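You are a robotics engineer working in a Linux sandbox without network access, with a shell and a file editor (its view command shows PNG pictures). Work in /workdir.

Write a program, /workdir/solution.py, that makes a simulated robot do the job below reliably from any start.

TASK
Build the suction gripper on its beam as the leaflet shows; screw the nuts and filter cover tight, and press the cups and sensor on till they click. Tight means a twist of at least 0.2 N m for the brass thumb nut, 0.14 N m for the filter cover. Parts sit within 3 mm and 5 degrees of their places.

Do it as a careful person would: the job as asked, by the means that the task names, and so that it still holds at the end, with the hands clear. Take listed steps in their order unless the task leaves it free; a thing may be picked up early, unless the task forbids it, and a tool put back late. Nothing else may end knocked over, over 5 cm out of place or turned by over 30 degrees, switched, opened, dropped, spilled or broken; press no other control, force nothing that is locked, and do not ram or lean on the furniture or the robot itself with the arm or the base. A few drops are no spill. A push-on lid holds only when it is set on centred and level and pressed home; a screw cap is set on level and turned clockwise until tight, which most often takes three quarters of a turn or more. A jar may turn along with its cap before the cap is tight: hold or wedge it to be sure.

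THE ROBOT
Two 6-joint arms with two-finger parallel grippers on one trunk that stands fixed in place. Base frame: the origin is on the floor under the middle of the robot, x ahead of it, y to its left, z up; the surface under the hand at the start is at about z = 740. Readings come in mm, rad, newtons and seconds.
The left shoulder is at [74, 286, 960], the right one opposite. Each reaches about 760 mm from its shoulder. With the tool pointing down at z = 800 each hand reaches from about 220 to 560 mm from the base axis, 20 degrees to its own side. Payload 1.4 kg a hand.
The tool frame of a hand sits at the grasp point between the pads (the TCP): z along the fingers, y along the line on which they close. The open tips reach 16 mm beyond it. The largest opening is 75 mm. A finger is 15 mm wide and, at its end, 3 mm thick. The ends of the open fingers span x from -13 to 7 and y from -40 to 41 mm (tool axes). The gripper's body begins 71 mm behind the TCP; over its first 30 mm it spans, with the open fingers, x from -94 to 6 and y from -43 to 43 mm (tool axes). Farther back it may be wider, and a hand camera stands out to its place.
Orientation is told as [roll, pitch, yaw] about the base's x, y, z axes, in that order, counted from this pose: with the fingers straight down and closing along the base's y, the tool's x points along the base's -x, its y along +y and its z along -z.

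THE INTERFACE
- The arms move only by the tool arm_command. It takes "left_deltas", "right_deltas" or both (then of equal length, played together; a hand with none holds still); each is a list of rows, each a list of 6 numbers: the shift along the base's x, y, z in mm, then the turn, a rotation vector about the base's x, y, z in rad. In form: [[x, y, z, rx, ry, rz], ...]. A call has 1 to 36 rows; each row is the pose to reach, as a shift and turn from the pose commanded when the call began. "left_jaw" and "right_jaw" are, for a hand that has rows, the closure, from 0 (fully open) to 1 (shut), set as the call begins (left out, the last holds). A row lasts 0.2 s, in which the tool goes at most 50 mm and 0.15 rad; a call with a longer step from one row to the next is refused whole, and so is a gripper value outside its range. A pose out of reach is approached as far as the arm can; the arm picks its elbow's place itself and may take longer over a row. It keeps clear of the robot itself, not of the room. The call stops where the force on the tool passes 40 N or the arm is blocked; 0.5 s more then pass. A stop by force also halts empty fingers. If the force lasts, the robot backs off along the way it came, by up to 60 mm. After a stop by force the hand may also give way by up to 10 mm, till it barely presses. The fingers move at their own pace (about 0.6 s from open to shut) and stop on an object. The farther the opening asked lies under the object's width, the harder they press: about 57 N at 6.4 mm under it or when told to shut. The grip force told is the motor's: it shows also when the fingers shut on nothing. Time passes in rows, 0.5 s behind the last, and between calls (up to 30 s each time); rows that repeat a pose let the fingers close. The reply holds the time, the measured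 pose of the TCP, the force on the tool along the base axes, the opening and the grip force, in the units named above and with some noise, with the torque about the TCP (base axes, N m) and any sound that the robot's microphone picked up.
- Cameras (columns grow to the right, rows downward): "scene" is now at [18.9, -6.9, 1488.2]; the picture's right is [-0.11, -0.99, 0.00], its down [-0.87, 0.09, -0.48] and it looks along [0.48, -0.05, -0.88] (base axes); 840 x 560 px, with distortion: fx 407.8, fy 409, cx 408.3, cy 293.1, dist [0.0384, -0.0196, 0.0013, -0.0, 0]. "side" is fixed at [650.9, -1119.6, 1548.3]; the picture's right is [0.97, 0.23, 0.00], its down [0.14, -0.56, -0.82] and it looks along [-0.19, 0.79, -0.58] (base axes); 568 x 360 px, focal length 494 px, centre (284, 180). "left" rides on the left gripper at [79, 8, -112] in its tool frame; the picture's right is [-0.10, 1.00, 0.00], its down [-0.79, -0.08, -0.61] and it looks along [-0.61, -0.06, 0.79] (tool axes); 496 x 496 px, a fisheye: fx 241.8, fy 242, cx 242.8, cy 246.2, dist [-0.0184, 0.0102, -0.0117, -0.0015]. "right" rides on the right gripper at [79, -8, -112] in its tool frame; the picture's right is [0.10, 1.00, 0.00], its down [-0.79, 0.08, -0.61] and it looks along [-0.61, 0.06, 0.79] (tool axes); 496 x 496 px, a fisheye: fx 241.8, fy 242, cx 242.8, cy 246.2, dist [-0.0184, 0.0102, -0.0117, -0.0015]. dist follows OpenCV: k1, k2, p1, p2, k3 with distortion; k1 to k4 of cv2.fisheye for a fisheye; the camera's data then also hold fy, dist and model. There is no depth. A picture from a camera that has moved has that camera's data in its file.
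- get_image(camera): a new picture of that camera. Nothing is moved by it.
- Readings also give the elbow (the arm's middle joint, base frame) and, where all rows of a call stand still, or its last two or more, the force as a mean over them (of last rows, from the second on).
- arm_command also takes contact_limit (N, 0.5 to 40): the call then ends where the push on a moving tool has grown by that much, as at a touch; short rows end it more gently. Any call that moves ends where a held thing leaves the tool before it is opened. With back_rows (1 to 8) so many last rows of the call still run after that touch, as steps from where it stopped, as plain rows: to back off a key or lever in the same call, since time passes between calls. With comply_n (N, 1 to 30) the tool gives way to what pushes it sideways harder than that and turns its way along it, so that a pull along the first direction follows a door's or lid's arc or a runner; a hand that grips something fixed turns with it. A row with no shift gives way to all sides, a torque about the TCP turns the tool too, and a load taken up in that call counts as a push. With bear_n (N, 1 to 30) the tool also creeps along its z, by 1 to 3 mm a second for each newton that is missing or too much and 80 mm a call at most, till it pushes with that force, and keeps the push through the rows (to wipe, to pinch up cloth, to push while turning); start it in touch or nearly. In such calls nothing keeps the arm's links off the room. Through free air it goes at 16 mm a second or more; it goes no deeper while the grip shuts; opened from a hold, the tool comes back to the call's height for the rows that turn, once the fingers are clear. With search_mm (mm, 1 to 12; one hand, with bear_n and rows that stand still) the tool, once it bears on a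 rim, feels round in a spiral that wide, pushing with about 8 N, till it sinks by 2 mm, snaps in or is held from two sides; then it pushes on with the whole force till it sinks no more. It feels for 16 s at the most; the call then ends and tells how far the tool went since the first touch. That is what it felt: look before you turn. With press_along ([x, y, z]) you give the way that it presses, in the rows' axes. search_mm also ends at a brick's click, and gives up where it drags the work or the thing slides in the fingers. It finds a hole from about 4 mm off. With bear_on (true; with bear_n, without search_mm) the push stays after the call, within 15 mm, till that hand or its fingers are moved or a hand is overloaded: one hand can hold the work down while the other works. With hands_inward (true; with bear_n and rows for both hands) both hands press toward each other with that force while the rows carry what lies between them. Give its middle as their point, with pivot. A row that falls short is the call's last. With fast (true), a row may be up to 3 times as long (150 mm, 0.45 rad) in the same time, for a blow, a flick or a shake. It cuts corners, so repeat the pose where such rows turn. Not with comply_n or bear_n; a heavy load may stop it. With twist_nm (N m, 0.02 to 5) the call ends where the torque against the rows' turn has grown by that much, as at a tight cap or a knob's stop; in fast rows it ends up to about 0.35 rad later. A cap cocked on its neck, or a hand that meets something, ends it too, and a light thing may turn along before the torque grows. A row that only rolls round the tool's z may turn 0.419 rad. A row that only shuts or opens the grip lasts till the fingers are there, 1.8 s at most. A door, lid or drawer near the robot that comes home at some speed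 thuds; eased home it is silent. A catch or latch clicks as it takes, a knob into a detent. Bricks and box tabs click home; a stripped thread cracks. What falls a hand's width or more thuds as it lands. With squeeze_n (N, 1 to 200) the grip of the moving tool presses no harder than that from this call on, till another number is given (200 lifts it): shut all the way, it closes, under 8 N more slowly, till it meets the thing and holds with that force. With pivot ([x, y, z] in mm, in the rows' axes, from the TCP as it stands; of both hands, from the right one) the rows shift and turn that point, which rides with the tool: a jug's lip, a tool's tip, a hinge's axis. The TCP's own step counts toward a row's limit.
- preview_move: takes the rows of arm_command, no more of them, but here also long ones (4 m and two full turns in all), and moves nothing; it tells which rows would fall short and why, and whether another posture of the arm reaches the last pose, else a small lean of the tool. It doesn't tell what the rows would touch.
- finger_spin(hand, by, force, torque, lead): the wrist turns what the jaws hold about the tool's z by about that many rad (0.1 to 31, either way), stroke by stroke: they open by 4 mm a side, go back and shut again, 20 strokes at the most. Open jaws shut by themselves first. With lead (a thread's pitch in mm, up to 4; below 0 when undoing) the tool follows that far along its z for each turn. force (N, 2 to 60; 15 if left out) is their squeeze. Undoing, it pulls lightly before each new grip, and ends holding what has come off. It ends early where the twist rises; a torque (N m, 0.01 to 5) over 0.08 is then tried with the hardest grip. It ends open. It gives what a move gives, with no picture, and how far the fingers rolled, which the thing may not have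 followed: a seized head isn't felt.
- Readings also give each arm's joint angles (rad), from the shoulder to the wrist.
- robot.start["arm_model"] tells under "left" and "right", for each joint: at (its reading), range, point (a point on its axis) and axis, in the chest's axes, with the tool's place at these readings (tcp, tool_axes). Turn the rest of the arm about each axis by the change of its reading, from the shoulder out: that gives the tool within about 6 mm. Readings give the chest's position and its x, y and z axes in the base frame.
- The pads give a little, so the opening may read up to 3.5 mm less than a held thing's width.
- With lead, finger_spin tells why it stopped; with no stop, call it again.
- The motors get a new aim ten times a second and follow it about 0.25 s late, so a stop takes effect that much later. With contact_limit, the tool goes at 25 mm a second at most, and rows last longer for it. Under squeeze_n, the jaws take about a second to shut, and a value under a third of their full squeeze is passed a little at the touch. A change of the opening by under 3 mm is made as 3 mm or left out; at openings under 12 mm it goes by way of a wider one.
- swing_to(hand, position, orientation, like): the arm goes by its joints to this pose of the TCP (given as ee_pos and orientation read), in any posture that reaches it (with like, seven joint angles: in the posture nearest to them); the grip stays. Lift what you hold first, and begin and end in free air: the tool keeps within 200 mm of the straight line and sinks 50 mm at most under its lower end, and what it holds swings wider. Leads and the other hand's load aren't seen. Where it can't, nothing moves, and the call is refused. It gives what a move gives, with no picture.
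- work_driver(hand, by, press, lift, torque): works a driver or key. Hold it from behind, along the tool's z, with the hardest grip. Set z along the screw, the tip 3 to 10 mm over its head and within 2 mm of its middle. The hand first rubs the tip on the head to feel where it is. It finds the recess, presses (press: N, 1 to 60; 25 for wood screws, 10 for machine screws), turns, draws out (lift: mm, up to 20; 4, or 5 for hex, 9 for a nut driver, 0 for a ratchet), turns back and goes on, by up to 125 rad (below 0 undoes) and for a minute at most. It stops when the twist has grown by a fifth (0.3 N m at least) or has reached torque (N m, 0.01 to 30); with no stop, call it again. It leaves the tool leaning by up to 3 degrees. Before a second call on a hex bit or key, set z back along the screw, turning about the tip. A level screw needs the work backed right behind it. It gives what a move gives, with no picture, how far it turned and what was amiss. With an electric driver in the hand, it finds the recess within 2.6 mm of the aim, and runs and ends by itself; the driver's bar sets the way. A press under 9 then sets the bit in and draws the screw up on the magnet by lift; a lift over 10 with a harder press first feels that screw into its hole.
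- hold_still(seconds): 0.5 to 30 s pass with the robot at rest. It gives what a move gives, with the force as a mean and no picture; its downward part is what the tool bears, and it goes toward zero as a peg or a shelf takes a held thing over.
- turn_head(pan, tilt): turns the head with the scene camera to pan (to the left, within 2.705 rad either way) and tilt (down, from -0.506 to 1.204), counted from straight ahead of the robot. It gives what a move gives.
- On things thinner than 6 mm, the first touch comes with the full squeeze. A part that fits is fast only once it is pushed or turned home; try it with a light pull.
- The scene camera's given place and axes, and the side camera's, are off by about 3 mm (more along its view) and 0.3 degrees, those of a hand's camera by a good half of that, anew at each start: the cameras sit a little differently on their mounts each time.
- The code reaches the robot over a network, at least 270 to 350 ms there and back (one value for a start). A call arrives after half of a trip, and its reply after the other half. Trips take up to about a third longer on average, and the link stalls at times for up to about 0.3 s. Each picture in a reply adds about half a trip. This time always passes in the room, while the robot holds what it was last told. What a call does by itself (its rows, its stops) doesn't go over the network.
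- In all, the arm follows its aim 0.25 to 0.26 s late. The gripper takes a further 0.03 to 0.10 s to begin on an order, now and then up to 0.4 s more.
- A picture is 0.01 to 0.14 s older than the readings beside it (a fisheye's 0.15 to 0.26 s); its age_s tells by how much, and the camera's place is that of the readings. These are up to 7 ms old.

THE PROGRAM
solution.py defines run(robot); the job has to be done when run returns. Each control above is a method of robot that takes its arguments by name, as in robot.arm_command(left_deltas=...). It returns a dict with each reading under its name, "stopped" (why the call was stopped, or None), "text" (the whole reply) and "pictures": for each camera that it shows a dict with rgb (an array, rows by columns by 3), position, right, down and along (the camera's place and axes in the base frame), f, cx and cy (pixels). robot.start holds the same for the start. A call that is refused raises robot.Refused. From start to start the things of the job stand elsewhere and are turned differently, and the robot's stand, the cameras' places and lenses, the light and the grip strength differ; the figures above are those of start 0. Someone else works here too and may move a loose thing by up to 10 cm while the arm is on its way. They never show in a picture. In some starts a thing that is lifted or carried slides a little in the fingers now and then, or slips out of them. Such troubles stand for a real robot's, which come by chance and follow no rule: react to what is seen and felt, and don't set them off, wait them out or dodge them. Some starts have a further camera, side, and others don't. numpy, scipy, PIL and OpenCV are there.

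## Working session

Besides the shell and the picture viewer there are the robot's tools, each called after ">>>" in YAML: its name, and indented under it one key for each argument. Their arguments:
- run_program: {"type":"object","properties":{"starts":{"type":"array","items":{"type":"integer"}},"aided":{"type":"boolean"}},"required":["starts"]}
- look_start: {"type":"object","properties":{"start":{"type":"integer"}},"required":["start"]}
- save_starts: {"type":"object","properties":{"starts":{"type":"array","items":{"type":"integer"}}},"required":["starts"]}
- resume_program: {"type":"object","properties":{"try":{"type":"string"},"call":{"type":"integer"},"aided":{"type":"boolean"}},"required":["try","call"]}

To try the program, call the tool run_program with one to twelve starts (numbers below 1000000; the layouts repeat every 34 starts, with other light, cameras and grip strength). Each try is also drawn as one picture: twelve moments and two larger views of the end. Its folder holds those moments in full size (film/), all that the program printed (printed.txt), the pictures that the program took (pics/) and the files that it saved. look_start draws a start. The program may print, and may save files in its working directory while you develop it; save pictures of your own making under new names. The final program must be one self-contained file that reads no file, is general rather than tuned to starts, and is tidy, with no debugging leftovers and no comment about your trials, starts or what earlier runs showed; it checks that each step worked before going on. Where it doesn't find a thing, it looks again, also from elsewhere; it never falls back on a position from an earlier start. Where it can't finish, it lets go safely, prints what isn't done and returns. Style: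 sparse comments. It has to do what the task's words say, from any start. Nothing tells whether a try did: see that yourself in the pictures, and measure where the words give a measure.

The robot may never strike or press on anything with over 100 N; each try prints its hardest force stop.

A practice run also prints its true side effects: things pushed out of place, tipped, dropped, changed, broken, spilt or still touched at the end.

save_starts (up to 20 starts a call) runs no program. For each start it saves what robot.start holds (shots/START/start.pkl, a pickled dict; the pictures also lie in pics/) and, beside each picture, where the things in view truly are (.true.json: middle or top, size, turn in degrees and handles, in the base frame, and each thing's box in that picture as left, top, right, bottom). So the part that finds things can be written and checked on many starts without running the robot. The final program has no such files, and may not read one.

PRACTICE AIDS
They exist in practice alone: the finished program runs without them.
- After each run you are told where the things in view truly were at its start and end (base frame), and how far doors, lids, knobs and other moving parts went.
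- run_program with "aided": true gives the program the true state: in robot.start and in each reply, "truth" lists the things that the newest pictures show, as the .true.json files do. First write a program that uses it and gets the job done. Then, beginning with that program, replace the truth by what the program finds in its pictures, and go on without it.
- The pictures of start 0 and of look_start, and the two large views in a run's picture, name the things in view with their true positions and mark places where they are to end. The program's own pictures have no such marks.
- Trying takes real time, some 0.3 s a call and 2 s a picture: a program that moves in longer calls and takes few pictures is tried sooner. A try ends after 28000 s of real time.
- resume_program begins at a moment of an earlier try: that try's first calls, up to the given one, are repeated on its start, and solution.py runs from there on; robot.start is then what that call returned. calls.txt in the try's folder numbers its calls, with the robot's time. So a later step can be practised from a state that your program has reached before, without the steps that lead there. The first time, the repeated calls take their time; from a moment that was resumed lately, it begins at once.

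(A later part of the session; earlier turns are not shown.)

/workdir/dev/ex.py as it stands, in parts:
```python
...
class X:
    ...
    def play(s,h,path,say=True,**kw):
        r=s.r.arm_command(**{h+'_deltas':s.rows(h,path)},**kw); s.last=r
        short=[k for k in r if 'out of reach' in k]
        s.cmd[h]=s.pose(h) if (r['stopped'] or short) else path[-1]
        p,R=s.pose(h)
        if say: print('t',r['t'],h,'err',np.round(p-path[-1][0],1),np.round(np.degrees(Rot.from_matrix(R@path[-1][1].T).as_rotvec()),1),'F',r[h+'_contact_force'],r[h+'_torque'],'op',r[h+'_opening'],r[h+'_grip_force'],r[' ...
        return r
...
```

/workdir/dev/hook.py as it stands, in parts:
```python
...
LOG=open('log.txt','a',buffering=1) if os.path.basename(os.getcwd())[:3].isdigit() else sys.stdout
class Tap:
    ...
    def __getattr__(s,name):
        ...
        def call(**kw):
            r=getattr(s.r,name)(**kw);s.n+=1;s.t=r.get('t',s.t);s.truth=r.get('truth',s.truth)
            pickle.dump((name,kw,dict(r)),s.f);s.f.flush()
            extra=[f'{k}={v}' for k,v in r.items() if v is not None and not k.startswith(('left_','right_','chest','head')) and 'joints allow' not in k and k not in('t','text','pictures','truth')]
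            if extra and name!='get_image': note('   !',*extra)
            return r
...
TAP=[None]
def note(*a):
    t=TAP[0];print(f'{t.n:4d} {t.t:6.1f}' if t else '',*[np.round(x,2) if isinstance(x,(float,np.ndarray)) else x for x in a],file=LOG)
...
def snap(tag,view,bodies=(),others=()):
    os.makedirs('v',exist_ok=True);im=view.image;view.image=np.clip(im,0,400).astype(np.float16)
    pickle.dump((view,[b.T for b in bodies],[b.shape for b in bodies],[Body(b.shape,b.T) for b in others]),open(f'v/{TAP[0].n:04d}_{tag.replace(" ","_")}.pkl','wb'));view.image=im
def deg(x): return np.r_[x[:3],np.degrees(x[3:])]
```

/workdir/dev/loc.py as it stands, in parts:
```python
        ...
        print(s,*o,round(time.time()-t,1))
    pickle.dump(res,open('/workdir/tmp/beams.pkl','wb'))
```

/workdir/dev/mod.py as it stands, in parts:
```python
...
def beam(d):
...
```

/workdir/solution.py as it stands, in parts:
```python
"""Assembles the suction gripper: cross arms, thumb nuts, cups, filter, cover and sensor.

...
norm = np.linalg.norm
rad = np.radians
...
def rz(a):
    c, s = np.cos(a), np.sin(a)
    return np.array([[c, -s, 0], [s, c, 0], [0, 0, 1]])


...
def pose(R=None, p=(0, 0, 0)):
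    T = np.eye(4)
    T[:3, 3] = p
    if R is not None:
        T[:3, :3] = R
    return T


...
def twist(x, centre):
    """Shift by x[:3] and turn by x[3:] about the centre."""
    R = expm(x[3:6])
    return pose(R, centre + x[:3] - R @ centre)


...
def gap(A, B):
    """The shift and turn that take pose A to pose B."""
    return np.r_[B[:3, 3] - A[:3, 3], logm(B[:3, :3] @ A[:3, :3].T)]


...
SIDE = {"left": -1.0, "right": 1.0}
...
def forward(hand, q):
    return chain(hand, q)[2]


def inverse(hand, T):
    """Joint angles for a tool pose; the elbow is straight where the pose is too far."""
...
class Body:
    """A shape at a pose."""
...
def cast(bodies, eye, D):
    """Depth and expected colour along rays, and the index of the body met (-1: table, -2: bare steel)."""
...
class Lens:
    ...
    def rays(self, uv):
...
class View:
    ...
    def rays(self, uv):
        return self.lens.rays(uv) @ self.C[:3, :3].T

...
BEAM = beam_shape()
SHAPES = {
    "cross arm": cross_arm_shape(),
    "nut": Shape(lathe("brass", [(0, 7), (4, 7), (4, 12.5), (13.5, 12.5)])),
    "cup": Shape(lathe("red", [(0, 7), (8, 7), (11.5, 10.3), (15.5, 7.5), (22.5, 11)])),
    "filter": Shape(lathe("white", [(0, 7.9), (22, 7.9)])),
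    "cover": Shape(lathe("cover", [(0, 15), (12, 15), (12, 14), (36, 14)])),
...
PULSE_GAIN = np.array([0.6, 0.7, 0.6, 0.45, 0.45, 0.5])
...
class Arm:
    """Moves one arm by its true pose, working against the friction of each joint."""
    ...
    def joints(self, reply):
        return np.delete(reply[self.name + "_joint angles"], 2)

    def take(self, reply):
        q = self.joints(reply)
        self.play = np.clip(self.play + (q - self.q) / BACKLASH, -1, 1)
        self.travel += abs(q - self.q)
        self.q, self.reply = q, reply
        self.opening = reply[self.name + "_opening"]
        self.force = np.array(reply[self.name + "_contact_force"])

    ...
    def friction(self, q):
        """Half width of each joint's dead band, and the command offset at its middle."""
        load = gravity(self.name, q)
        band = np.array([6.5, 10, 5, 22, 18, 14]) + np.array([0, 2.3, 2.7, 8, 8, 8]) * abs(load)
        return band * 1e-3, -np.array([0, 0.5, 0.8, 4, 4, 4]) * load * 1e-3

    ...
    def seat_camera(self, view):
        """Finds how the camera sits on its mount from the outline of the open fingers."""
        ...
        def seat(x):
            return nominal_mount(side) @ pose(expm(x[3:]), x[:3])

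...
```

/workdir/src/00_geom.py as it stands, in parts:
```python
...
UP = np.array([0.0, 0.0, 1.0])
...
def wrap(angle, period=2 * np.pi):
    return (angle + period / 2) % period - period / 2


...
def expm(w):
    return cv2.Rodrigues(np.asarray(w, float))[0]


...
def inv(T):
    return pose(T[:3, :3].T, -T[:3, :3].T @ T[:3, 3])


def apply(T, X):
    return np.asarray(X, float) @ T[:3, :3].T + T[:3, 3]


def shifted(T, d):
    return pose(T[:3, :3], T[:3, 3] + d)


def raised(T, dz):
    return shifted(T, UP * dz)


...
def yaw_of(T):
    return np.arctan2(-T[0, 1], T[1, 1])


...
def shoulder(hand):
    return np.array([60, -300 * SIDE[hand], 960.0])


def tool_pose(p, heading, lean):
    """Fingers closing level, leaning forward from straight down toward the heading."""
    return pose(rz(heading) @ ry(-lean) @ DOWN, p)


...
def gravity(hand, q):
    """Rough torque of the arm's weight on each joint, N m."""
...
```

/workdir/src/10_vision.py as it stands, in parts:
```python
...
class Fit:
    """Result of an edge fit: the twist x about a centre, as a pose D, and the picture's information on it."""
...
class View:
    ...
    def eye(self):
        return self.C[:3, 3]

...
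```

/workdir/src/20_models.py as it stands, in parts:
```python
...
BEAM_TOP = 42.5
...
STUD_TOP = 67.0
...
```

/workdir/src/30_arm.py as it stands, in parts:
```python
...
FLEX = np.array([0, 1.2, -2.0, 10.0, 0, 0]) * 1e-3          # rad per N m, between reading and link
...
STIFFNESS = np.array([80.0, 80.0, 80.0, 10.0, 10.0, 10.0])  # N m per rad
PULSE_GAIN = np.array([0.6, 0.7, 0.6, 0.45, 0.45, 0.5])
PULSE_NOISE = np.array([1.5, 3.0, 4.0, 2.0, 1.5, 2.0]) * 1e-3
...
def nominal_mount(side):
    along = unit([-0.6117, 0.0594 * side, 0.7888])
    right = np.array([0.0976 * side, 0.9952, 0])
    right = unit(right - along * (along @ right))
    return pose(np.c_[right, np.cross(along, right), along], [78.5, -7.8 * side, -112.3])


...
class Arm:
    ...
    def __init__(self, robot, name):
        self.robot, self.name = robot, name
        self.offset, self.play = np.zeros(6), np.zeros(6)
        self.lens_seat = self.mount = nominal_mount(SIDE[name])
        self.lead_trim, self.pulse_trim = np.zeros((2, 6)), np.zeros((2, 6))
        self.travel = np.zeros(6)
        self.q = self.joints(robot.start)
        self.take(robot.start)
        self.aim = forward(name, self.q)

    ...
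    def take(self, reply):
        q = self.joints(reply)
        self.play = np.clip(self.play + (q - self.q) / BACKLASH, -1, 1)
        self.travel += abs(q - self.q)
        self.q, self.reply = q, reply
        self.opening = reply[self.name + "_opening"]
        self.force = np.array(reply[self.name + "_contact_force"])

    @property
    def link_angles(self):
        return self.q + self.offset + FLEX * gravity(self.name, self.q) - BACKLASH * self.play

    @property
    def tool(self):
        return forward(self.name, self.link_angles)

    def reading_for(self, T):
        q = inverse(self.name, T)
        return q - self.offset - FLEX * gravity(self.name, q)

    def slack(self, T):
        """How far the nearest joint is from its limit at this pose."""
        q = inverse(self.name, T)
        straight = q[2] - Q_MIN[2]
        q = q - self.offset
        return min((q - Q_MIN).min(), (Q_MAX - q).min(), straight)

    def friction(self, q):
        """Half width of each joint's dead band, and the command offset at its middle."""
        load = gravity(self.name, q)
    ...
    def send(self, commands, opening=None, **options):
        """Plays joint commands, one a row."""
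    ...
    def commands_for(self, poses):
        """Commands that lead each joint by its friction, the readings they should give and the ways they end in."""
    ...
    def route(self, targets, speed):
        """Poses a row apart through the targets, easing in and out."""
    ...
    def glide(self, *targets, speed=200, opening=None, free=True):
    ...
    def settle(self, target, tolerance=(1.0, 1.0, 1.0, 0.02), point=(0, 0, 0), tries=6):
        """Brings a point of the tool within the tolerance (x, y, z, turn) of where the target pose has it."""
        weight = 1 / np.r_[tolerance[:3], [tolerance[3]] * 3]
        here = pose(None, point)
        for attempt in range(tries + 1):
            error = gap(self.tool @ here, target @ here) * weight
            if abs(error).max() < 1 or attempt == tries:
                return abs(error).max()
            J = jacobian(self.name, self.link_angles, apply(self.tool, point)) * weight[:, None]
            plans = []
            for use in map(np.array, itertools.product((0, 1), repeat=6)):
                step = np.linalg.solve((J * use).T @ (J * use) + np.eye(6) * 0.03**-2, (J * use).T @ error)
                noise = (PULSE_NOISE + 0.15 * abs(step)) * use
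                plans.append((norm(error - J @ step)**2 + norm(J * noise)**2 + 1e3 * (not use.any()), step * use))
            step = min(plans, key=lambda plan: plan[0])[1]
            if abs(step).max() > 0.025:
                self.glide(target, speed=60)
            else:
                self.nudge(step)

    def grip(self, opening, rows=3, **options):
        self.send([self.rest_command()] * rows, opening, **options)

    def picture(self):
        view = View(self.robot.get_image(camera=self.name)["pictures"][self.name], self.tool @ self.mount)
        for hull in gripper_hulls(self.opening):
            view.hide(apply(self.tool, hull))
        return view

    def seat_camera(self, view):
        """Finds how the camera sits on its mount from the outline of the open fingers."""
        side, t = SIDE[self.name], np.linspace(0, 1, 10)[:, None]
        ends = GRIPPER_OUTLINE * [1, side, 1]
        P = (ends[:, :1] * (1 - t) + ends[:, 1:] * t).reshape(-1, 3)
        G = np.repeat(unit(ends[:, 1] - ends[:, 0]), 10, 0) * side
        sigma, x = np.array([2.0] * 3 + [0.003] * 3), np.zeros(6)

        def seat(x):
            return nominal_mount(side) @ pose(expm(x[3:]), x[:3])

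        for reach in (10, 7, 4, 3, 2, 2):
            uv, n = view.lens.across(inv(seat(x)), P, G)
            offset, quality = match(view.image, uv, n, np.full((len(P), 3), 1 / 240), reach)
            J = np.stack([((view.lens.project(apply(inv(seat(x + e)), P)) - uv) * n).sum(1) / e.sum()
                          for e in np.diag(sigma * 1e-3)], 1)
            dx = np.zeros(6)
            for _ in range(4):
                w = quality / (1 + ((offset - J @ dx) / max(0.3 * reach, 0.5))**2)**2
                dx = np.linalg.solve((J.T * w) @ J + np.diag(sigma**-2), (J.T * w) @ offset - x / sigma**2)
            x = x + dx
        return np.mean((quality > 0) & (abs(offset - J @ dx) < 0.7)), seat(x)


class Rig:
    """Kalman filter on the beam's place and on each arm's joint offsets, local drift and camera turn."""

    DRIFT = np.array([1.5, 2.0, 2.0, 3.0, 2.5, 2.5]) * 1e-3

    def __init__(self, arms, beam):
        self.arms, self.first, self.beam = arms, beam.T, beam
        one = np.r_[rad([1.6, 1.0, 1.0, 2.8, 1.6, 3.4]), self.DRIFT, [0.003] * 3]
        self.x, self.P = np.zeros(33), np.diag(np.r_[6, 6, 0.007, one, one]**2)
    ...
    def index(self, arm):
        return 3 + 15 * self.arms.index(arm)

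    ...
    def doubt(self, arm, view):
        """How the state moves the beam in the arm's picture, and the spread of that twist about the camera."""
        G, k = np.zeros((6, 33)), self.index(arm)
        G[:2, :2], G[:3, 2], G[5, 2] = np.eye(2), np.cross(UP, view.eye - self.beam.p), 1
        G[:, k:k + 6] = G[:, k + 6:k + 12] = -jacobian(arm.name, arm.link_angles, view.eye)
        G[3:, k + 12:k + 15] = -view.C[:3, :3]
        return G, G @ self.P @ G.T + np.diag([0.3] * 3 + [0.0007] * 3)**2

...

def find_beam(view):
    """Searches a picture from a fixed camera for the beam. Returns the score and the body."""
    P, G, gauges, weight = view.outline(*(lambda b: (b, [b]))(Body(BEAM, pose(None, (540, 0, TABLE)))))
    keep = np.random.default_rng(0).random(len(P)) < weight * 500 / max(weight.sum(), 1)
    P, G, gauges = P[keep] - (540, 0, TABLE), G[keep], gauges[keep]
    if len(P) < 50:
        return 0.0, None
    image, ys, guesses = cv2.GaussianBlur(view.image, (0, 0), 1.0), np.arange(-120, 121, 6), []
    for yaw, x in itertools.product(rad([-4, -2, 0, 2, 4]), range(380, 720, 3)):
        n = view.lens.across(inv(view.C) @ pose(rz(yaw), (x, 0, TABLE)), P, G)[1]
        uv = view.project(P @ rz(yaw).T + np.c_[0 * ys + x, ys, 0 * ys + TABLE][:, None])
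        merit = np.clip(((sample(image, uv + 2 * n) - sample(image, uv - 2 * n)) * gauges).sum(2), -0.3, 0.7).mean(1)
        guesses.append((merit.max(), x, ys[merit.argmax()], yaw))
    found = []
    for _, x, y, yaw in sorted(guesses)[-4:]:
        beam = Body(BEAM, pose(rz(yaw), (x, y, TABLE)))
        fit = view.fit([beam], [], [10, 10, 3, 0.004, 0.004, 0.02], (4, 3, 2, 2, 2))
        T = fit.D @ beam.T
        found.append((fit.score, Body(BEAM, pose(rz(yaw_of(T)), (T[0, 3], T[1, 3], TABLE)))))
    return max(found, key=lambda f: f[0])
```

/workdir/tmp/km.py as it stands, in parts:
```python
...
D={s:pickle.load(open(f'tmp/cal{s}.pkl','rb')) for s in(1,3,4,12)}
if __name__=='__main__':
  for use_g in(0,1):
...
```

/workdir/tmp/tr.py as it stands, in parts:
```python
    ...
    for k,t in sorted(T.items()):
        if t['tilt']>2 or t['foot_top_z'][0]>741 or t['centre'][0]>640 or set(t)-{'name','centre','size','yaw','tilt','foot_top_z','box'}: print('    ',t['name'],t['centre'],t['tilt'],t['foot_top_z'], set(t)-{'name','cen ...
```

```bash
cd /workdir; mkdir -p dev/builds; cat > build.py <<'E'
"""build.py            -> dev/prog.py only
   build.py FILE       -> solution.py that loads src + hook + FILE (development only)
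   build.py final      -> self-contained solution.py"""
import glob,sys,hashlib
src=''.join(open(f).read() for f in sorted(glob.glob('/workdir/src/*.py')))
mode=sys.argv[1] if len(sys.argv)>1 else None
full=src+open('/workdir/dev/hook.py').read()+(open(mode).read() if mode not in(None,'final') else '')
open('/workdir/dev/prog.py','w').write(full)
if mode=='final': open('/workdir/solution.py','w').write(src)
elif mode:
    f='/workdir/dev/builds/b%s.py'%hashlib.md5(full.encode()).hexdigest()[:8];open(f,'w').write(full)
    open('/workdir/solution.py','w').write(f'''import importlib.util,sys
spec=importlib.util.spec_from_file_location('prog',{f!r});prog=sys.modules['prog']=importlib.util.module_from_spec(spec);spec.loader.exec_module(prog)
run=prog.guarded
''')
E
cat >> dev/hook.py <<'E'
def guarded(robot):
    import traceback
    try: run(robot)
    except Exception as e:
        traceback.print_exc(file=LOG);print('EXC',repr(e)[:200])
E
cat > dev/mock.py <<'E'
"""Offline stand-in: perfect tracking up to a dead band, drawn pictures, no contact."""
import sys,os,json,glob,pickle;sys.path.insert(0,'/workdir/dev')
import prog;from prog import *
NAMES={'blue cross arm':'cross arm','white filter element':'filter','brass thumb nut':'nut','red suction cup':'cup'}
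def truth(s):
    T={}
    for f in glob.glob(f'/workdir/shots/{s}/pics/*.true.json'):
        for t in json.load(open(f))['things']: T[(t['name'],tuple(t['centre']))]=t
    return list(T.values())
class Mock:
    class Refused(Exception): pass
    def __init__(s,n):
        s.start=pickle.load(open(f'/workdir/shots/{n}/start.pkl','rb'));s.start['truth']=truth(n);s.t=0
        s.q={h:np.delete(s.start[h+'_joint angles'],2) for h in SIDE};s.aim={h:forward(h,s.q[h]) for h in SIDE};s.open={h:75 for h in SIDE}
        s.bodies=[Body(BEAM,pose(None,[*pickle.load(open('/workdir/tmp/beams.pkl','rb'))[n][:2,3],740]))]+[Body(SHAPES[NAMES[t['name']]],pose(rz(rad(t['yaw'])),[*t['centre'][:2],t['foot_top_z'][0]])) for t in s.start['truth']]
        s.seat={h:Arm(s,h).seat_camera(View(s.start['pictures'][h]))[1] for h in SIDE}
    def reply(s):
        r=dict(t=s.t,stopped=None,text='')
        for h in SIDE: r.update({h+'_joint angles':np.insert(s.q[h],2,0).round(3).tolist(),h+'_opening':s.open[h],h+'_contact_force':[0,0,0],h+'_torque':[0,0,0],h+'_grip_force':0})
        return r
    def arm_command(s,**kw):
        for h in SIDE:
            if h+'_deltas' not in kw: continue
            last=s.aim[h];assert 1<=len(kw[h+'_deltas'])<=36
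            for row in kw[h+'_deltas']:
                T=twist(np.array(row),s.aim[h][:3,3])@s.aim[h];g=gap(last,T);last=T;k=3 if kw.get('fast') else 1
                if norm(g[:3])>50*k or norm(g[3:])>.15*k: raise s.Refused('step')
                band,sag=Arm.friction(type('A',(),dict(name=h)),s.q[h]);c=inverse(h,T)-sag
                s.q[h]=s.q[h]+(np.clip(s.q[h],c-band*1.55,c+band*1.55)-s.q[h])*PULSE_GAIN if k==3 else np.clip(s.q[h],c-band,c+band);s.t+=.2
            s.aim[h]=last
            if h+'_jaw' in kw: s.open[h]=max(75*(1-kw[h+'_jaw']),15)
        s.t+=.8;return s.reply()
    def hold_still(s,seconds): return s.reply()
    def get_image(s,camera):
        p=dict(s.start['pictures'][camera])
        if camera in SIDE:
            C=forward(camera,s.q[camera])@s.seat[camera];L=Lens(p)
            g=np.stack(np.meshgrid(np.arange(496),np.arange(496)),-1).reshape(-1,2)
            if not hasattr(s,'D'): s.D=L.rays(g)
            p['rgb']=cv2.GaussianBlur(cast(s.bodies,C[:3,3],s.D@C[:3,:3].T)[1].reshape(496,496,3),(0,0),.7).astype(np.uint8)
        return dict(pictures={camera:p})
if __name__=='__main__':
    os.makedirs('/workdir/tmp/mock',exist_ok=True);os.chdir('/workdir/tmp/mock');run(Mock(int(sys.argv[1])))
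E
python3 build.py exp/e1.py; time python3 dev/mock.py 0 | cut -c1-190 | head -24
```

```text
   0    0.0 beam 0.51 [493.29 -19.52 740.  ]
   0    0.0 seat 0.92 [-0.13  0.83  1.22]
   0    0.0 seat 0.98 [-0.91 -0.27 -0.44]
   2    5.4 glide err [ 0.29 -0.12  0.03 -0.   -0.05 -0.  ] 0.42
   3    5.4 cal right 0.96 [ 0.51  0.33 -0.04 -0.06 -0.28  0.19] off [ 0.11 -0.11  0.14 -0.29  0.12 -0.1 ] [495.49 -19.06] 0.06
   4    9.0 glide err [ 0.12 -0.13 -0.07 -0.01  0.   -0.01] 0.89
   5    9.0 cal right 0.98 [ 0.16 -1.09  0.18  0.16  0.07 -0.06] off [-0.13 -0.08  0.07 -0.14 -0.09 -0.22] [494.42 -19.48] 0.02
   6   14.0 glide err [ 0.12  0.05  0.22  0.02 -0.05  0.  ] 0.78
   7   14.0 cal right 0.97 [ 0.02  0.42  0.3  -0.   -0.02  0.06] off [-0.05 -0.08  0.03 -0.11 -0.07 -0.28] [494.86 -19.63] 0.02
   8   18.0 glide err [ 0.09 -0.   -0.04  0.    0.02 -0.03] 1.27
   9   18.0 cal right 0.98 [-0.03  3.37  1.13  0.26 -0.15  0.33] off [ 0.23 -0.01 -0.22 -0.18 -0.23 -0.21] [495.18 -18.2 ] 0.03
  10   21.2 glide err [-0.83  0.81  0.09  0.31  0.27  0.03] 0.68
  11   21.2 cal right 0.94 [-1.48 -0.93  0.17 -0.25  0.04 -0.16] off [ 0.27 -0.18  0.07  0.04  0.02  0.07] [493.78 -17.71] 0.02
  13   26.6 far [-0.66 -0.05 -0.16] down [ 0.07  0.11 -0.05] settle 0 [ 0.07  0.11 -0.05  0.   -0.01  0.02]
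  15   31.2 far [0.07 0.2  0.15] down [-0.24  0.12  0.12] settle 0 [-0.24  0.12  0.12 -0.    0.02  0.04]
  16   31.2 chk right 0.98 [-1.26  0.53 -0.19  0.11  0.1   0.19] off [ 0.34 -0.28  0.3  -0.04 -0.17  0.  ] [493.19 -18.38] 0.02
  18   36.0 far [ 0.07  0.05 -0.16] down [-0.01  0.02  0.09] settle 0 [-0.01  0.02  0.09 -0.01 -0.02  0.09]
  20   40.6 far [-0.14 -0.19 -0.52] down [-0.   -0.14  0.36] settle 0 [-0.   -0.14  0.36 -0.01 -0.02  0.08]
  21   40.6 chk right 0.98 [ 1.34 -4.19  1.49 -0.15 -0.2  -0.31] off [-0.17 -0.57  0.48 -0.1   0.11 -0.14] [492.71 -19.89] 0.04
  23   45.2 far [-0.5  -0.35 -0.82] down [-0.07 -0.11  0.1 ] settle 0 [-0.07 -0.11  0.1  -0.02  0.   -0.01]
  25   50.0 far [0.12 0.26 0.31] down [0.11 0.25 0.29] settle 0 [ 0.11  0.25  0.29 -0.   -0.05  0.02]
  26   50.0 chk right 0.97 [ 0.41 -0.41  0.35  0.18 -0.01 -0.27] off [-0.18 -0.53  0.44 -0.09 -0.12  0.01] [493.02 -20.02] 0.03
  28   54.6 far [-0.    0.09 -0.19] down [0.18 0.14 0.11] settle 0 [ 0.18  0.14  0.11  0.01 -0.03  0.03]
  30   59.0 far [-0.    0.08 -0.19] down [0.01 0.09 0.07] settle 0 [ 0.01  0.09  0.07  0.01 -0.01  0.03]
real	0m4.440s
user	0m4.136s
sys	0m0.286s
```

>>> run_program:
  starts: [0]
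  aided: true

```text
start 0: the program ran to its end; ended at 406 s after 236 calls; force stops 0; side effects: none; picture: runs/011_start0/film.png
truly, at the start (base frame, mm): blue cross arm middle [405.0, -115.0, 763.0], turned 9.0 degrees; blue cross arm middle [310.0, 76.0, 763.0], turned -177.0 degrees; blue cross arm middle [464.0, 390.0, 763.0], turned -78.0 degrees; blue cross arm middle [340.0, 307.0, 763.0], turned 0.0 degrees; white filter element middle [619.0, -170.0, 751.0], turned -147.0 degrees; brass thumb nut middle [623.0, 378.0, 747.0], turned 13.0 degrees; red suction cup middle [541.0, -432.0, 751.0], turned -36.0 degrees; red suction cup middle [660.0, -262.0, 751.0], turned 101.0 degrees; brass thumb nut middle [556.0, 32.0, 747.0], turned 22.0 degrees; red suction cup middle [293.0, -297.0, 751.0], turned 53.0 degrees; red suction cup middle [359.0, 77.0, 751.0], turned 28.0 degrees; brass thumb nut middle [296.0, 233.0, 747.0], turned 169.0 degrees; red suction cup middle [572.0, -247.0, 751.0], turned 80.0 degrees; red suction cup middle [246.0, -141.0, 751.0], turned -121.0 degrees; brass thumb nut middle [644.0, 333.0, 747.0], turned 169.0 degrees; red suction cup middle [402.0, 167.0, 751.0], turned 134.0 degrees
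truly, at the end (base frame, mm): blue cross arm middle [405.0, -115.0, 763.0], turned 9.0 degrees; blue cross arm middle [310.0, 76.0, 763.0], turned -177.0 degrees; blue cross arm middle [464.0, 390.0, 763.0], turned -78.0 degrees; blue cross arm middle [340.0, 307.0, 763.0], turned 0.0 degrees; white filter element middle [619.0, -170.0, 751.0], turned -147.0 degrees; brass thumb nut middle [623.0, 378.0, 747.0], turned 13.0 degrees; red suction cup middle [541.0, -432.0, 751.0], turned -36.0 degrees; red suction cup middle [660.0, -262.0, 751.0], turned 101.0 degrees; brass thumb nut middle [556.0, 32.0, 747.0], turned 22.0 degrees; red suction cup middle [293.0, -297.0, 751.0], turned 53.0 degrees; red suction cup middle [359.0, 77.0, 751.0], turned 28.0 degrees; brass thumb nut middle [296.0, 233.0, 747.0], turned 169.0 degrees; red suction cup middle [572.0, -247.0, 751.0], turned 80.0 degrees; red suction cup middle [246.0, -141.0, 751.0], turned -121.0 degrees; brass thumb nut middle [644.0, 333.0, 747.0], turned 169.0 degrees; red suction cup middle [402.0, 167.0, 751.0], turned 134.0 degrees
```

```bash
cd /workdir; cut -c1-200 runs/011_start0/log.txt
```

```text
   0    0.0 beam 0.51 [493.29 -19.52 740.  ]
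   0    0.0 seat 0.92 [-0.13  0.83  1.22]
   0    0.0 seat 0.98 [-0.91 -0.27 -0.44]
   2    6.2 glide err [ 0.23 -0.52  0.68  0.05  0.15 -0.04] 0.42
   3    6.2 cal right 0.83 [-5.03  1.18  1.07  1.26  1.62 -5.55] off [-0.65  0.03 -0.22  1.59 -0.9   5.08] [490.98 -21.06] 0.08
   4   10.9 glide err [-0.25  1.65  0.58  0.22 -0.38 -0.02] 0.93
   5   10.9 cal right 0.77 [ 0.    0.47 -1.53  0.14  0.    0.41] off [-0.67  0.17 -0.05  1.3  -1.14  4.73] [491.42 -19.17] 0.02
   6   16.5 glide err [ 1.27 -0.85 -0.2  -0.34 -0.03 -0.03] 0.8
   7   16.5 cal right 0.81 [ 0.1   2.1  -0.02  0.15 -0.01  0.04] off [-0.46  0.25 -0.22  1.29 -1.17  5.01] [491.6  -18.37] 0.02
   8   21.3 glide err [ 0.16 -0.91 -0.19  0.07 -0.2  -0.22] 1.29
   9   21.3 cal right 0.78 [-0.02  0.4  -0.3  -0.08 -0.06  0.38] off [-0.48  0.3  -0.23  1.24 -1.28  4.68] [492.1  -18.28] 0.02
  10   25.1 glide err [-1.33 -0.4  -2.18  0.21  0.14  0.08] 0.71
  11   25.1 cal right 0.8 [-1.83 -1.47  0.2  -0.32  0.   -0.21] off [-0.43 -0.02  0.14  1.39 -1.    5.06] [489.8  -17.96] 0.02
  23   45.6 far [ 0.51 -0.77  1.18] down [ 0.14 -0.3   1.67] settle 10 [ 0.12 -0.16  1.67  0.04 -0.07 -0.43]
  35   64.9 far [ 0.25 -0.83  0.88] down [ 0.11 -0.55  1.06] settle 10 [ 0.01 -0.12  1.06  0.15  0.11 -0.75]
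  36   64.9 chk right 0.82 [ 0.03  0.45  0.39  0.19 -0.08 -0.  ] off [-0.41 -0.09  0.18  1.27 -1.26  5.12] [489.52 -18.31] 0.02
  39   71.6 far [0.54 0.8  2.16] down [-0.03  0.54 -0.71] settle 1 [ 0.09  0.26 -0.71 -0.19  0.23  0.58]
  47   85.2 far [1.48 1.55 2.03] down [-0.77  0.84 -0.88] settle 6 [-0.03 -0.03 -0.49 -0.32  0.04 -0.15]
  48   85.2 chk right 0.78 [ 0.89 -2.32  0.68 -0.11 -0.09 -0.33] off [-0.67 -0.14  0.19  1.35 -1.02  5.14] [489.83 -19.11] 0.04
  50   90.5 far [0.59 0.53 0.92] down [ 0.07 -0.02 -0.79] settle 0 [ 0.07 -0.02 -0.79  0.11  0.01 -0.02]
  54   98.1 far [-1.33 -1.08 -2.54] down [ 0.26 -0.54  0.67] settle 2 [ 0.04  0.13  0.67  0.18  0.19 -0.43]
  55   98.1 chk right 0.8 [ 0.65 -0.39 -0.09  0.13 -0.04 -0.25] off [-0.7  -0.05  0.12  1.29 -1.14  5.21] [490.23 -19.17] 0.02
  59  106.2 far [-1.31  0.17  0.01] down [0.57 0.87 1.49] settle 2 [ 0.32  0.2  -0.05 -0.15  0.1   0.71]
  62  112.2 far [0.06 1.68 0.02] down [-1.24  0.93 -1.71] settle 1 [ 0.15 -0.1   0.1  -0.31 -0.34 -0.05]
  63  112.2 chk right 0.79 [ 0.05 -1.31  0.96 -0.26 -0.12 -0.06] off [-0.67 -0.23  0.19  1.42 -0.87  4.97] [489.9  -19.12] 0.04
  66  118.9 far [-1.75 -1.23 -0.04] down [-0.1  -0.42 -0.22] settle 1 [-0.22 -0.18 -0.22 -0.05  0.21 -0.26]
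  69  124.9 far [-1.82 -1.77  0.38] down [-0.05 -0.51 -0.62] settle 1 [-0.16 -0.32 -0.61 -0.06  0.3  -0.47]
  70  124.9 chk right 0.77 [-0.6   1.23 -0.91  0.1   0.22  0.15] off [-0.5   0.04  0.08  1.42 -1.19  4.99] [490.41 -19.  ] 0.03
  75  134.7 far [-0.25 -0.97  0.7 ] down [-1.67 -1.3  -4.  ] settle 3 [ 0.26  0.01  0.55  0.23 -0.27 -0.47]
  79  142.7 far [ 0.47 -0.93 -1.4 ] down [-0.83 -0.19 -0.76] settle 2 [-0.36 -0.09 -0.72  0.    0.    0.25]
  80  142.7 chk right 0.8 [ 0.68  0.15  0.45  0.25 -0.12 -0.31] off [-0.64 -0.02 -0.    1.31 -1.26  5.27] [490.34 -19.05] 0.02
  83  149.4 far [ 0.73 -0.37  0.18] down [-0.81 -0.76 -2.05] settle 1 [-0.2  -0.06  0.09  0.19 -0.19 -0.75]
  86  155.8 far [-0.58  0.61 -1.62] down [ 1.05  0.2  -0.21] settle 1 [ 0.29  0.04 -0.27 -0.07  0.09 -0.04]
  87  155.8 chk right 0.8 [-0.34 -0.67 -0.53 -0.11  0.13 -0.09] off [-0.64  0.05  0.05  1.47 -1.09  5.1 ] [490.45 -19.  ] 0.02
  87  155.8 [[ 0.33  2.03 -1.35  7.99 -1.54  1.16]
 [ 0.45 -2.45  6.16 -0.34 -1.07  1.35]] [[ 0.    0.58  0.   -6.4  -2.36  4.51]
 [ 0.    3.72  0.   -0.76 -0.95  3.88]]
  89  163.0 glide err [ 0.54  0.86 -1.31 -0.18  0.03  0.03] 0.42
  90  163.0 cal left 0.83 [ 1.22  2.24  4.08  1.77 -1.38 -0.24] off [ 0.63 -0.68 -0.1  -0.01  2.1   0.03] [491.26 -19.89] 0.07
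  91  167.3 glide err [ 2.64  0.94  0.28 -0.09 -0.15  0.41] 0.91
  92  167.3 cal left 0.72 [-1.81 -3.39 -0.81  0.16 -0.16 -0.36] off [ 1.25 -0.82  0.33 -0.45  2.4   0.2 ] [492.59 -21.81] 0.02
  93  172.9 glide err [ 0.11  1.29 -0.79  0.08  0.05 -0.17] 0.71
  94  172.9 cal left 0.77 [-0.08 -0.5  -0.59 -0.04 -0.13 -0.04] off [ 1.28 -0.9   0.54 -0.82  2.44  0.26] [493.5  -22.92] 0.01
  95  177.5 glide err [ 0.61  0.13  2.05 -0.01 -0.22  0.21] 1.22
  96  177.5 cal left 0.75 [ 0.52  0.56 -0.61  0.16 -0.13 -0.2 ] off [ 1.23 -0.85  0.57 -1.01  2.41 -0.09] [493.87 -23.03] 0.02
  97  181.3 glide err [ 0.39 -0.23 -0.65 -0.22  0.16  0.05] 0.62
  98  181.3 cal left 0.83 [ 0.17 -0.49  0.54 -0.   -0.1  -0.09] off [ 1.29 -0.88  0.42 -0.97  2.44 -0.05] [494.06 -23.22] 0.02
 110  201.8 far [-1.23  0.34  0.4 ] down [-0.7   0.59 -1.56] settle 10 [-0.05  0.07 -0.93 -0.14 -0.03  0.42]
 122  221.2 far [ 2.94 -0.3   0.94] down [-0.35  0.07 -1.15] settle 10 [-0.32  0.16 -1.15  0.17  0.41 -0.2 ]
 123  221.2 chk left 0.81 [ 0.19  0.33  0.16 -0.02 -0.03  0.08] off [ 1.21 -0.88  0.43 -0.98  2.42  0.02] [494.15 -23.36] 0.02
 135  241.1 far [ 1.67 -0.95  0.66] down [-1.03  0.19 -1.51] settle 10 [-0.16  0.11 -0.66  0.39  0.12 -0.28]
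 147  260.3 far [ 0.63 -0.89  3.78] down [-1.02 -0.12  0.71] settle 10 [ 0.24 -0.27  2.88  0.01 -0.12 -0.56]
 148  260.3 chk left 0.76 [ 0.92 -0.24 -1.5   0.13 -0.11 -0.13] off [ 1.28 -0.53  0.18 -1.08  2.52 -0.14] [495.18 -24.63] 0.02
 160  280.4 far [-0.19 -1.88  0.48] down [0.21 0.27 0.83] settle 10 [ 0.4  -0.11  1.21 -0.08  0.09  0.15]
 163  286.8 far [ 0.42 -1.34  1.69] down [-0.55 -0.93  0.1 ] settle 1 [-0.22 -0.16  0.11  0.14 -0.2  -0.04]
 164  286.8 chk left 0.77 [ 1.39  1.56 -0.03  0.16 -0.21  0.16] off [ 1.15 -0.53  0.12 -1.19  2.67 -0.17] [495.45 -24.83] 0.03
 166  292.0 far [1.17 0.19 1.01] down [ 0.    0.37 -0.37] settle 0 [ 0.    0.37 -0.37 -0.02 -0.08  0.26]
 178  311.2 far [ 0.26 -0.85  0.2 ] down [ 0.89 -0.59  0.64] settle 10 [-0.12  0.06  1.12  0.63  0.23 -0.38]
 179  311.2 chk left 0.79 [-0.32  0.23 -0.39  0.05  0.06  0.04] off [ 1.26 -0.54  0.18 -1.14  2.51 -0.13] [495.48 -24.87] 0.02
 186  323.5 far [ 0.99 -0.8   3.18] down [-0.98  0.39 -0.07] settle 5 [-0.04  0.2   0.33  0.29 -0.35 -0.03]
 189  329.5 far [1.82 0.25 1.07] down [-0.28 -0.47  0.78] settle 1 [-0.11 -0.22  0.78  0.03 -0.28 -0.46]
 190  329.5 chk left 0.85 [-0.01 -0.38 -0.28  0.   -0.02 -0.16] off [ 1.33 -0.51  0.16 -1.2   2.46 -0.27] [495.52 -24.92] 0.01
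 202  349.8 far [ 1.24 -1.25 -0.06] down [ 1.08 -0.92  4.05] settle 10 [ 1.7  -0.89  2.07  0.58  0.79 -0.55]
 214  369.4 far [ 1.66 -0.19  0.96] down [-1.13 -0.09 -1.56] settle 10 [ 0.14 -0.06 -1.47  0.04 -0.14 -0.26]
 215  369.4 chk left 0.77 [ 0.35  0.29  0.59 -0.07 -0.07  0.07] off [ 1.24 -0.61  0.1  -1.15  2.4  -0.17] [495.58 -24.96] 0.02
 225  386.3 far [0.18 0.09 0.54] down [ 3.41 -0.99  6.43] settle 8 [0.07 0.08 0.08 0.03 0.31 0.16]
 234  401.7 far [ 0.16 -2.68 -0.78] down [-0.39 -1.69 -1.93] settle 7 [-0.15  0.01 -0.66 -0.13  0.05  0.21]
 235  401.7 chk left 0.78 [ 0.21  0.14  0.22 -0.06 -0.    0.22] off [ 1.24 -0.57  0.1  -1.15  2.42 -0.01] [495.7  -25.09] 0.02
 235  401.7 [[ 2.86  0.14  4.56  4.22  1.7   2.52]
 [ 1.71  4.31 -2.04  0.63  2.1   3.34]] [[ 0.   -2.5   0.   -4.24  4.84  2.34]
 [ 0.   13.39  0.    3.38  5.96  9.47]]
```

```bash
cd /workdir; python3 - <<'E'
import re
s=open('src/30_arm.py').read()
i=s.index('class Rig:');j=s.index('def find_beam')
s=s[:i]+s[j:]
s=s.replace('''        self.offset, self.play = np.zeros(6), np.zeros(6)
        self.lens_seat = self.mount = nominal_mount(SIDE[name])
''','''        self.errors, self.doubt = np.zeros(18), np.diag(ERROR_SPREAD**2)
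        self.play, self.seat = np.zeros(6), nominal_mount(SIDE[name])
''')
s=s.replace('''PULSE_GAIN =''','''# What is learnt of an arm: joint offsets, their local drift, its base's shift against the beam, its camera's turn.
ERROR_SPREAD = np.r_[rad([1.7, 1.0, 1.0, 2.8, 1.6, 3.6]), np.array([1.5, 2, 2, 3, 2.5, 2.5]) * 1e-3, 6, 6, 1.5, [0.003] * 3]
PULSE_GAIN =''')
s=s.replace('''    @property
    def link_angles(self):''','''    @property
    def offset(self):
        return self.errors[:6] + self.errors[6:12]

    @property
    def base(self):
        return self.errors[12:15]

    @property
    def mount(self):
        return self.seat @ pose(expm(self.errors[15:]))

    @property
    def link_angles(self):''')
s=s.replace('''        return forward(self.name, self.link_angles)
''','''        return shifted(forward(self.name, self.link_angles), self.base)

    def jacobian(self, point):
        return jacobian(self.name, self.link_angles, point - self.base)
''')
s=s.replace("q = inverse(self.name, T)","q = inverse(self.name, shifted(T, -self.base))")
s=s.replace("J = jacobian(self.name, self.link_angles, apply(self.tool, point)) * weight[:, None]","J = self.jacobian(apply(self.tool, point)) * weight[:, None]")
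s=s.replace('''norm(J * noise)**2 + 1e3 * (not use.any()), step * use))
            step = min(plans, key=lambda plan: plan[0])[1]
''','''0.4 * norm(J * noise)**2, step * use))
            cost, step = min(plans, key=lambda plan: plan[0])
            if cost > norm(error)**2 - 0.3:
                return abs(error).max()
''')
s=s.replace('''    def picture(self):
        view =''','''    def picture(self):
        keep = np.ones(18)
        keep[6:12] = np.exp(-self.travel.sum() / 1.5 - 0.15 * np.minimum(self.travel / 0.005, 1))
        self.errors, self.travel = self.errors * keep, np.zeros(6)
        self.doubt = self.doubt * np.outer(keep, keep) + np.diag(ERROR_SPREAD**2 * (1 - keep**2))
        view =''')
s=s.replace('''    def seat_camera(self, view):''','''    def sensitivity(self, view):
        """How the arm's errors move things in its picture, and the spread of that twist about the camera."""
        G = np.zeros((6, 18))
        G[:, :6] = G[:, 6:12] = -self.jacobian(view.eye)
        G[:3, 12:15], G[3:, 15:] = -np.eye(3), -view.C[:3, :3]
        return G, G @ self.doubt @ G.T + np.diag([0.3] * 3 + [0.0007] * 3)**2

    def correct(self, view, G, S, fit):
        self.errors = self.errors + self.doubt @ G.T @ np.linalg.solve(S, fit.x)
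        view.C = self.tool @ self.mount

    def calibrate(self, view, marks, others):
        """Kalman update of the arm's errors from the marks in its picture. Returns the fit's score."""
        G, S = self.sensitivity(view)
        if np.sqrt(np.diag(S)[3:].max()) > 0.012:
            best, random = Fit(np.zeros(6), view.eye), np.random.default_rng(0)
            for k in range(50):
                start = random.multivariate_normal(np.zeros(6), S) * (k > 0)
                fit = view.fit(marks, others, S, (16, 12, 8, 6, 4, 3, 2, 2), view.eye, start)
                best = fit if fit.score * fit.count > best.score * best.count else best
                if best.score > (0.75 if k < 8 else 0.62):
                    break
            if best.score < 0.5 or best.count < 150:
                return 0.0
            self.correct(view, G, S, best)
            G, S = self.sensitivity(view)
        fit = view.fit(marks, others, S, (6, 4, 3, 2, 2), view.eye)
        if fit.score < 0.45 or fit.count < 80:
            return 0.0
        self.correct(view, G, S, fit)
        W, PG = np.linalg.inv(S), self.doubt @ G.T
        self.doubt = self.doubt - PG @ (W - W @ np.linalg.solve(fit.info + W, W)) @ PG.T
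        self.doubt = (self.doubt + self.doubt.T) / 2
        return fit.score

    def seat_camera(self, view):''')
s=s.replace('''    def grip(self''','''    def effort(self, point, force, torque=(0, 0, 0)):
        """Command offset that makes the soft joints push at a point, N and N m."""
        return self.jacobian(point).T @ np.r_[1e-3 * np.asarray(force), torque] / STIFFNESS

    def grip(self''')
open('src/30_arm.py','w').write(s)
s=open('dev/mock.py').read()
s=s.replace("C=forward(camera,s.q[camera])@","C=forward(camera,s.q[camera]+FLEX*gravity(camera,s.q[camera]))@")
open('dev/mock.py','w').write(s)
E
cat > exp/common.py <<'E'
NAMES={'blue cross arm':'cross arm','white filter element':'filter','brass thumb nut':'nut','red suction cup':'cup'}
GRIP=np.array([1.,0,8])
class J: pass
def setup(robot,hands=('right','left')):
    j=J();j.robot=robot;j.arms={h:Arm(robot,h) for h in SIDE}
    sc,j.beam=find_beam(View(robot.start['pictures']['scene']))
    for a in j.arms.values(): s,a.seat=a.seat_camera(View(robot.start['pictures'][a.name]))
    j.parts=[]
    for t in robot.start['truth']:
        b=Body(SHAPES[NAMES[t['name']]],pose(rz(rad(t['yaw'])),[*t['centre'][:2],t['foot_top_z'][0]]));b.kind=NAMES[t['name']];j.parts.append(b)
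    j.arms['left'].glide(tool_pose((270,330,980),0,0.1));bx,by=j.beam.p[:2]
    for h in hands:
        a=j.arms[h];g=-SIDE[h]
        for p,hd,ln in(((bx-120,g*200,960),0,10),((bx-40,by+g*170,880),-g*.9,25),((bx-30,by+g*170,880),g*.6,25),((bx,by+g*60,880),-g*.5,38)):
            a.glide(tool_pose(p,hd,rad(ln)));look(j,a,'cal')
        park(a)
    return j
def park(a): a.glide(raised(a.tool,max(0,900-a.tool[2,3])),tool_pose((270,-SIDE[a.name]*330,980),0,0.1))
def look(j,a,tag,held=None):
    if held: held[0].T=a.tool@held[1]
    v=a.picture();C=v.C;s=a.calibrate(v,[j.beam],j.parts);note(tag,a.name,s,deg(gap(C@inv(a.mount),v.C@inv(a.mount))))
    if held: held[0].T=a.tool@held[1]
    return v
def rest(j,b): return [j.beam]+[p for p in j.parts if p is not b]
def refit(j,v,b,spread,reaches=(8,5,3,2,2),tag='fit'):
    f=v.fit([b],rest(j,b),spread,reaches);b.T=f.D@b.T
    sd=np.sqrt(np.diag(np.linalg.inv(f.info+np.diag(np.array(spread,float)**-2))))
    note('  ',tag,b.kind,f.score,int(f.count),deg(f.x),'sd',deg(sd),'at',b.p);snap(tag,v,[b,j.beam],j.parts);return f
def nearest(j,kind,xy): return min((p for p in j.parts if p.kind==kind),key=lambda p:norm(p.p[:2]-xy))
def az(a,p): return np.arctan2(*(p-shoulder(a.name))[1::-1])
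def travel(a,T,z=885,**kw):
    a.glide(*[raised(X,max(0,z-X[2,3])) for X in(a.tool,T)],T,**kw)
def pick(j,a,b,h,lean,width,heading=None,**kw):
    def G():
        hd=heading if heading is not None else az(a,b.p) if b.kind!='cross arm' else az(a,b.p)+wrap(yaw_of(b.T)+np.pi/2-az(a,b.p),np.pi)
        return tool_pose(b.p+UP*h,hd,lean)@pose(None,-GRIP)
    travel(a,raised(G(),45),opening=width+16);v=look(j,a,'over')
    refit(j,v,b,[8,8,1.5,.005,.005,.1 if b.kind in('cross arm','sensor') else 1e-4],(12,8,5,3,2,2),'over')
    a.glide(raised(G(),12),speed=80);v=look(j,a,'near');refit(j,v,b,[2,2,1.5,.005,.005,.03 if b.kind in('cross arm','sensor') else 1e-4],tag='near')
    a.glide(G(),speed=50);a.settle(G());note('at grasp',deg(gap(G(),a.tool)))
    a.grip(0,rows=6,**kw);note('closed',a.opening,a.reply[a.name+'_grip_force'],deg(gap(G(),a.tool)))
    hold=inv(a.tool)@b.T;hold[1,3]=0
    a.glide(raised(a.tool,40),speed=80);v=look(j,a,'lifted',(b,hold));refit(j,v,b,[2,2,2,.03,.03,.02 if b.kind in('cross arm','sensor') else 1e-4],tag='held')
    note('opening',a.opening)
    return inv(a.tool)@b.T
def aim(j,a,b,hold,seat,lift,parent=None,n=3):
    """seat() gives the part's final pose"""
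    rnd=b.kind not in('cross arm','sensor')
    def goal(dz):
        S=seat()
        if rnd: T=pose(rz(az(a,S[:3,3])-yaw_of(inv(hold))),S[:3,3])@inv(hold)
        else: T=min((S@pose(rz(k))@inv(hold) for k in(0,np.pi)),key=lambda T:abs(yaw_of(T)))
        return raised(T,dz)
    travel(a,goal(lift+12))
    for k in range(n):
        v=look(j,a,'aim',(b,hold))
        if parent: refit(j,v,parent,[.7,.7,.3,.003,.003,.02],(4,3,2,2),'parent')
        refit(j,v,b,[1,1,1,.02,.02,1e-4 if rnd else .01],(4,3,2,2),'held');hold=inv(a.tool)@b.T
        note('off',b.p-seat()[:3,3])
        if k==0: a.glide(goal(lift+3),speed=40)
        a.settle(goal(lift+3),(.4,.4,1.5,.015),hold[:3,3])
    return hold,goal
def state(a,b,hold,seat,tag):
    note(tag,deg(gap(seat(),a.tool@hold))[:5],'F',a.force,a.reply[a.name+'_torque'],'open',a.opening)
def push(a,T,point,force,rows=4,**kw):
    cmds,goal,way=a.commands_for(a.route([T],30));e=a.effort(point,[0,0,-force])
    return a.send([c+e*(k+1)/len(cmds) for k,c in enumerate(cmds)]+[cmds[-1]+e]*rows,**kw)
def save(j):
    pickle.dump((j,TAP[0].n),open(f'ck{TAP[0].n}.pkl','wb'));note('checkpoint')
def load(robot,path):
    j,n=pickle.load(open('/workdir/runs/'+path,'rb'));j.robot=robot;robot.n=n
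    for a in j.arms.values(): a.robot=robot
    return j
E
cat > exp/e2.py <<'E'
exec(open('/workdir/exp/common.py').read())
def run(robot):
    robot=TAP[0]=Tap(robot);j=setup(robot);save(j)
    for h,xy,y in(('right',(405,-115),-138),('left',(340,307),138)):
        a=j.arms[h];b=nearest(j,'cross arm',xy)
        hold=pick(j,a,b,19,rad(15),22)
        seat=lambda:j.beam.T@pose(rz(np.pi/2),(0,y,BEAM_TOP-8))
        hold,goal=aim(j,a,b,hold,seat,STUD_TOP-BEAM_TOP);state(a,b,hold,seat,'hover')
        for z in(18,9,0):
            a.glide(goal(z),speed=25,free=False);state(a,b,hold,seat,f'down {z}')
        push(a,goal(0),b.p,4);state(a,b,hold,seat,'pushed')
        a.grip(40);b.T=seat();a.glide(raised(a.tool,50),speed=80,free=False)
        v=look(j,a,'after');refit(j,v,b,[2,2,3,.03,.03,.05],tag='placed');note('seat err',deg(gap(seat(),b.T)))
        park(a);save(j)
E
python3 build.py exp/e2.py; python3 dev/mock.py 0 | cut -c1-190 | tail -5
```

```text
  61  117.4 pushed [ 0.11  0.34  0.18  0.01 -0.  ] F [0 0 0] [0, 0, 0] open 15
  64  121.4 after left 0.97 [ 0.44  0.95  0.96  0.13 -0.14  0.06]
  64  121.4    placed cross arm 0.01 299 [ 0.85 -0.11  0.79  0.06  0.77  0.22] sd [1.56 1.71 2.78 1.6  1.31 1.99] at [493.87 118.37 775.29]
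  64  121.4 seat err [ 0.85 -0.11  0.79  0.06  0.77  0.22]
  65  125.4 checkpoint
```

>>> run_program:
  starts: [0]
  aided: true

```text
start 0: the program ran to its end; ended at 157 s after 74 calls; force stops 1, the hardest at 40 N; side effects: none; picture: runs/012_start0/film.png
truly, at the start (base frame, mm): blue cross arm middle [405.0, -115.0, 763.0], turned 9.0 degrees; blue cross arm middle [310.0, 76.0, 763.0], turned -177.0 degrees; blue cross arm middle [464.0, 390.0, 763.0], turned -78.0 degrees; blue cross arm middle [340.0, 307.0, 763.0], turned 0.0 degrees; white filter element middle [619.0, -170.0, 751.0], turned -147.0 degrees; brass thumb nut middle [623.0, 378.0, 747.0], turned 13.0 degrees; red suction cup middle [541.0, -432.0, 751.0], turned -36.0 degrees; red suction cup middle [660.0, -262.0, 751.0], turned 101.0 degrees; brass thumb nut middle [556.0, 32.0, 747.0], turned 22.0 degrees; red suction cup middle [293.0, -297.0, 751.0], turned 53.0 degrees; red suction cup middle [359.0, 77.0, 751.0], turned 28.0 degrees; brass thumb nut middle [296.0, 233.0, 747.0], turned 169.0 degrees; red suction cup middle [572.0, -247.0, 751.0], turned 80.0 degrees; red suction cup middle [246.0, -141.0, 751.0], turned -121.0 degrees; brass thumb nut middle [644.0, 333.0, 747.0], turned 169.0 degrees; red suction cup middle [402.0, 167.0, 751.0], turned 134.0 degrees
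truly, at the end (base frame, mm): blue cross arm middle [493.0, -161.0, 798.0], turned -89.0 degrees; blue cross arm middle [310.0, 76.0, 763.0], turned -177.0 degrees; blue cross arm middle [464.0, 390.0, 763.0], turned -78.0 degrees; blue cross arm middle [493.0, 116.0, 798.0], turned -90.0 degrees; white filter element middle [619.0, -170.0, 751.0], turned -147.0 degrees; brass thumb nut middle [623.0, 378.0, 747.0], turned 13.0 degrees; red suction cup middle [541.0, -432.0, 751.0], turned -36.0 degrees; red suction cup middle [660.0, -262.0, 751.0], turned 101.0 degrees; brass thumb nut middle [556.0, 32.0, 747.0], turned 22.0 degrees; red suction cup middle [293.0, -297.0, 751.0], turned 53.0 degrees; red suction cup middle [359.0, 77.0, 751.0], turned 28.0 degrees; brass thumb nut middle [296.0, 233.0, 747.0], turned 169.0 degrees; red suction cup middle [572.0, -247.0, 751.0], turned 80.0 degrees; red suction cup middle [246.0, -141.0, 751.0], turned -121.0 degrees; brass thumb nut middle [644.0, 333.0, 747.0], turned 169.0 degrees; red suction cup middle [402.0, 167.0, 751.0], turned 134.0 degrees
```

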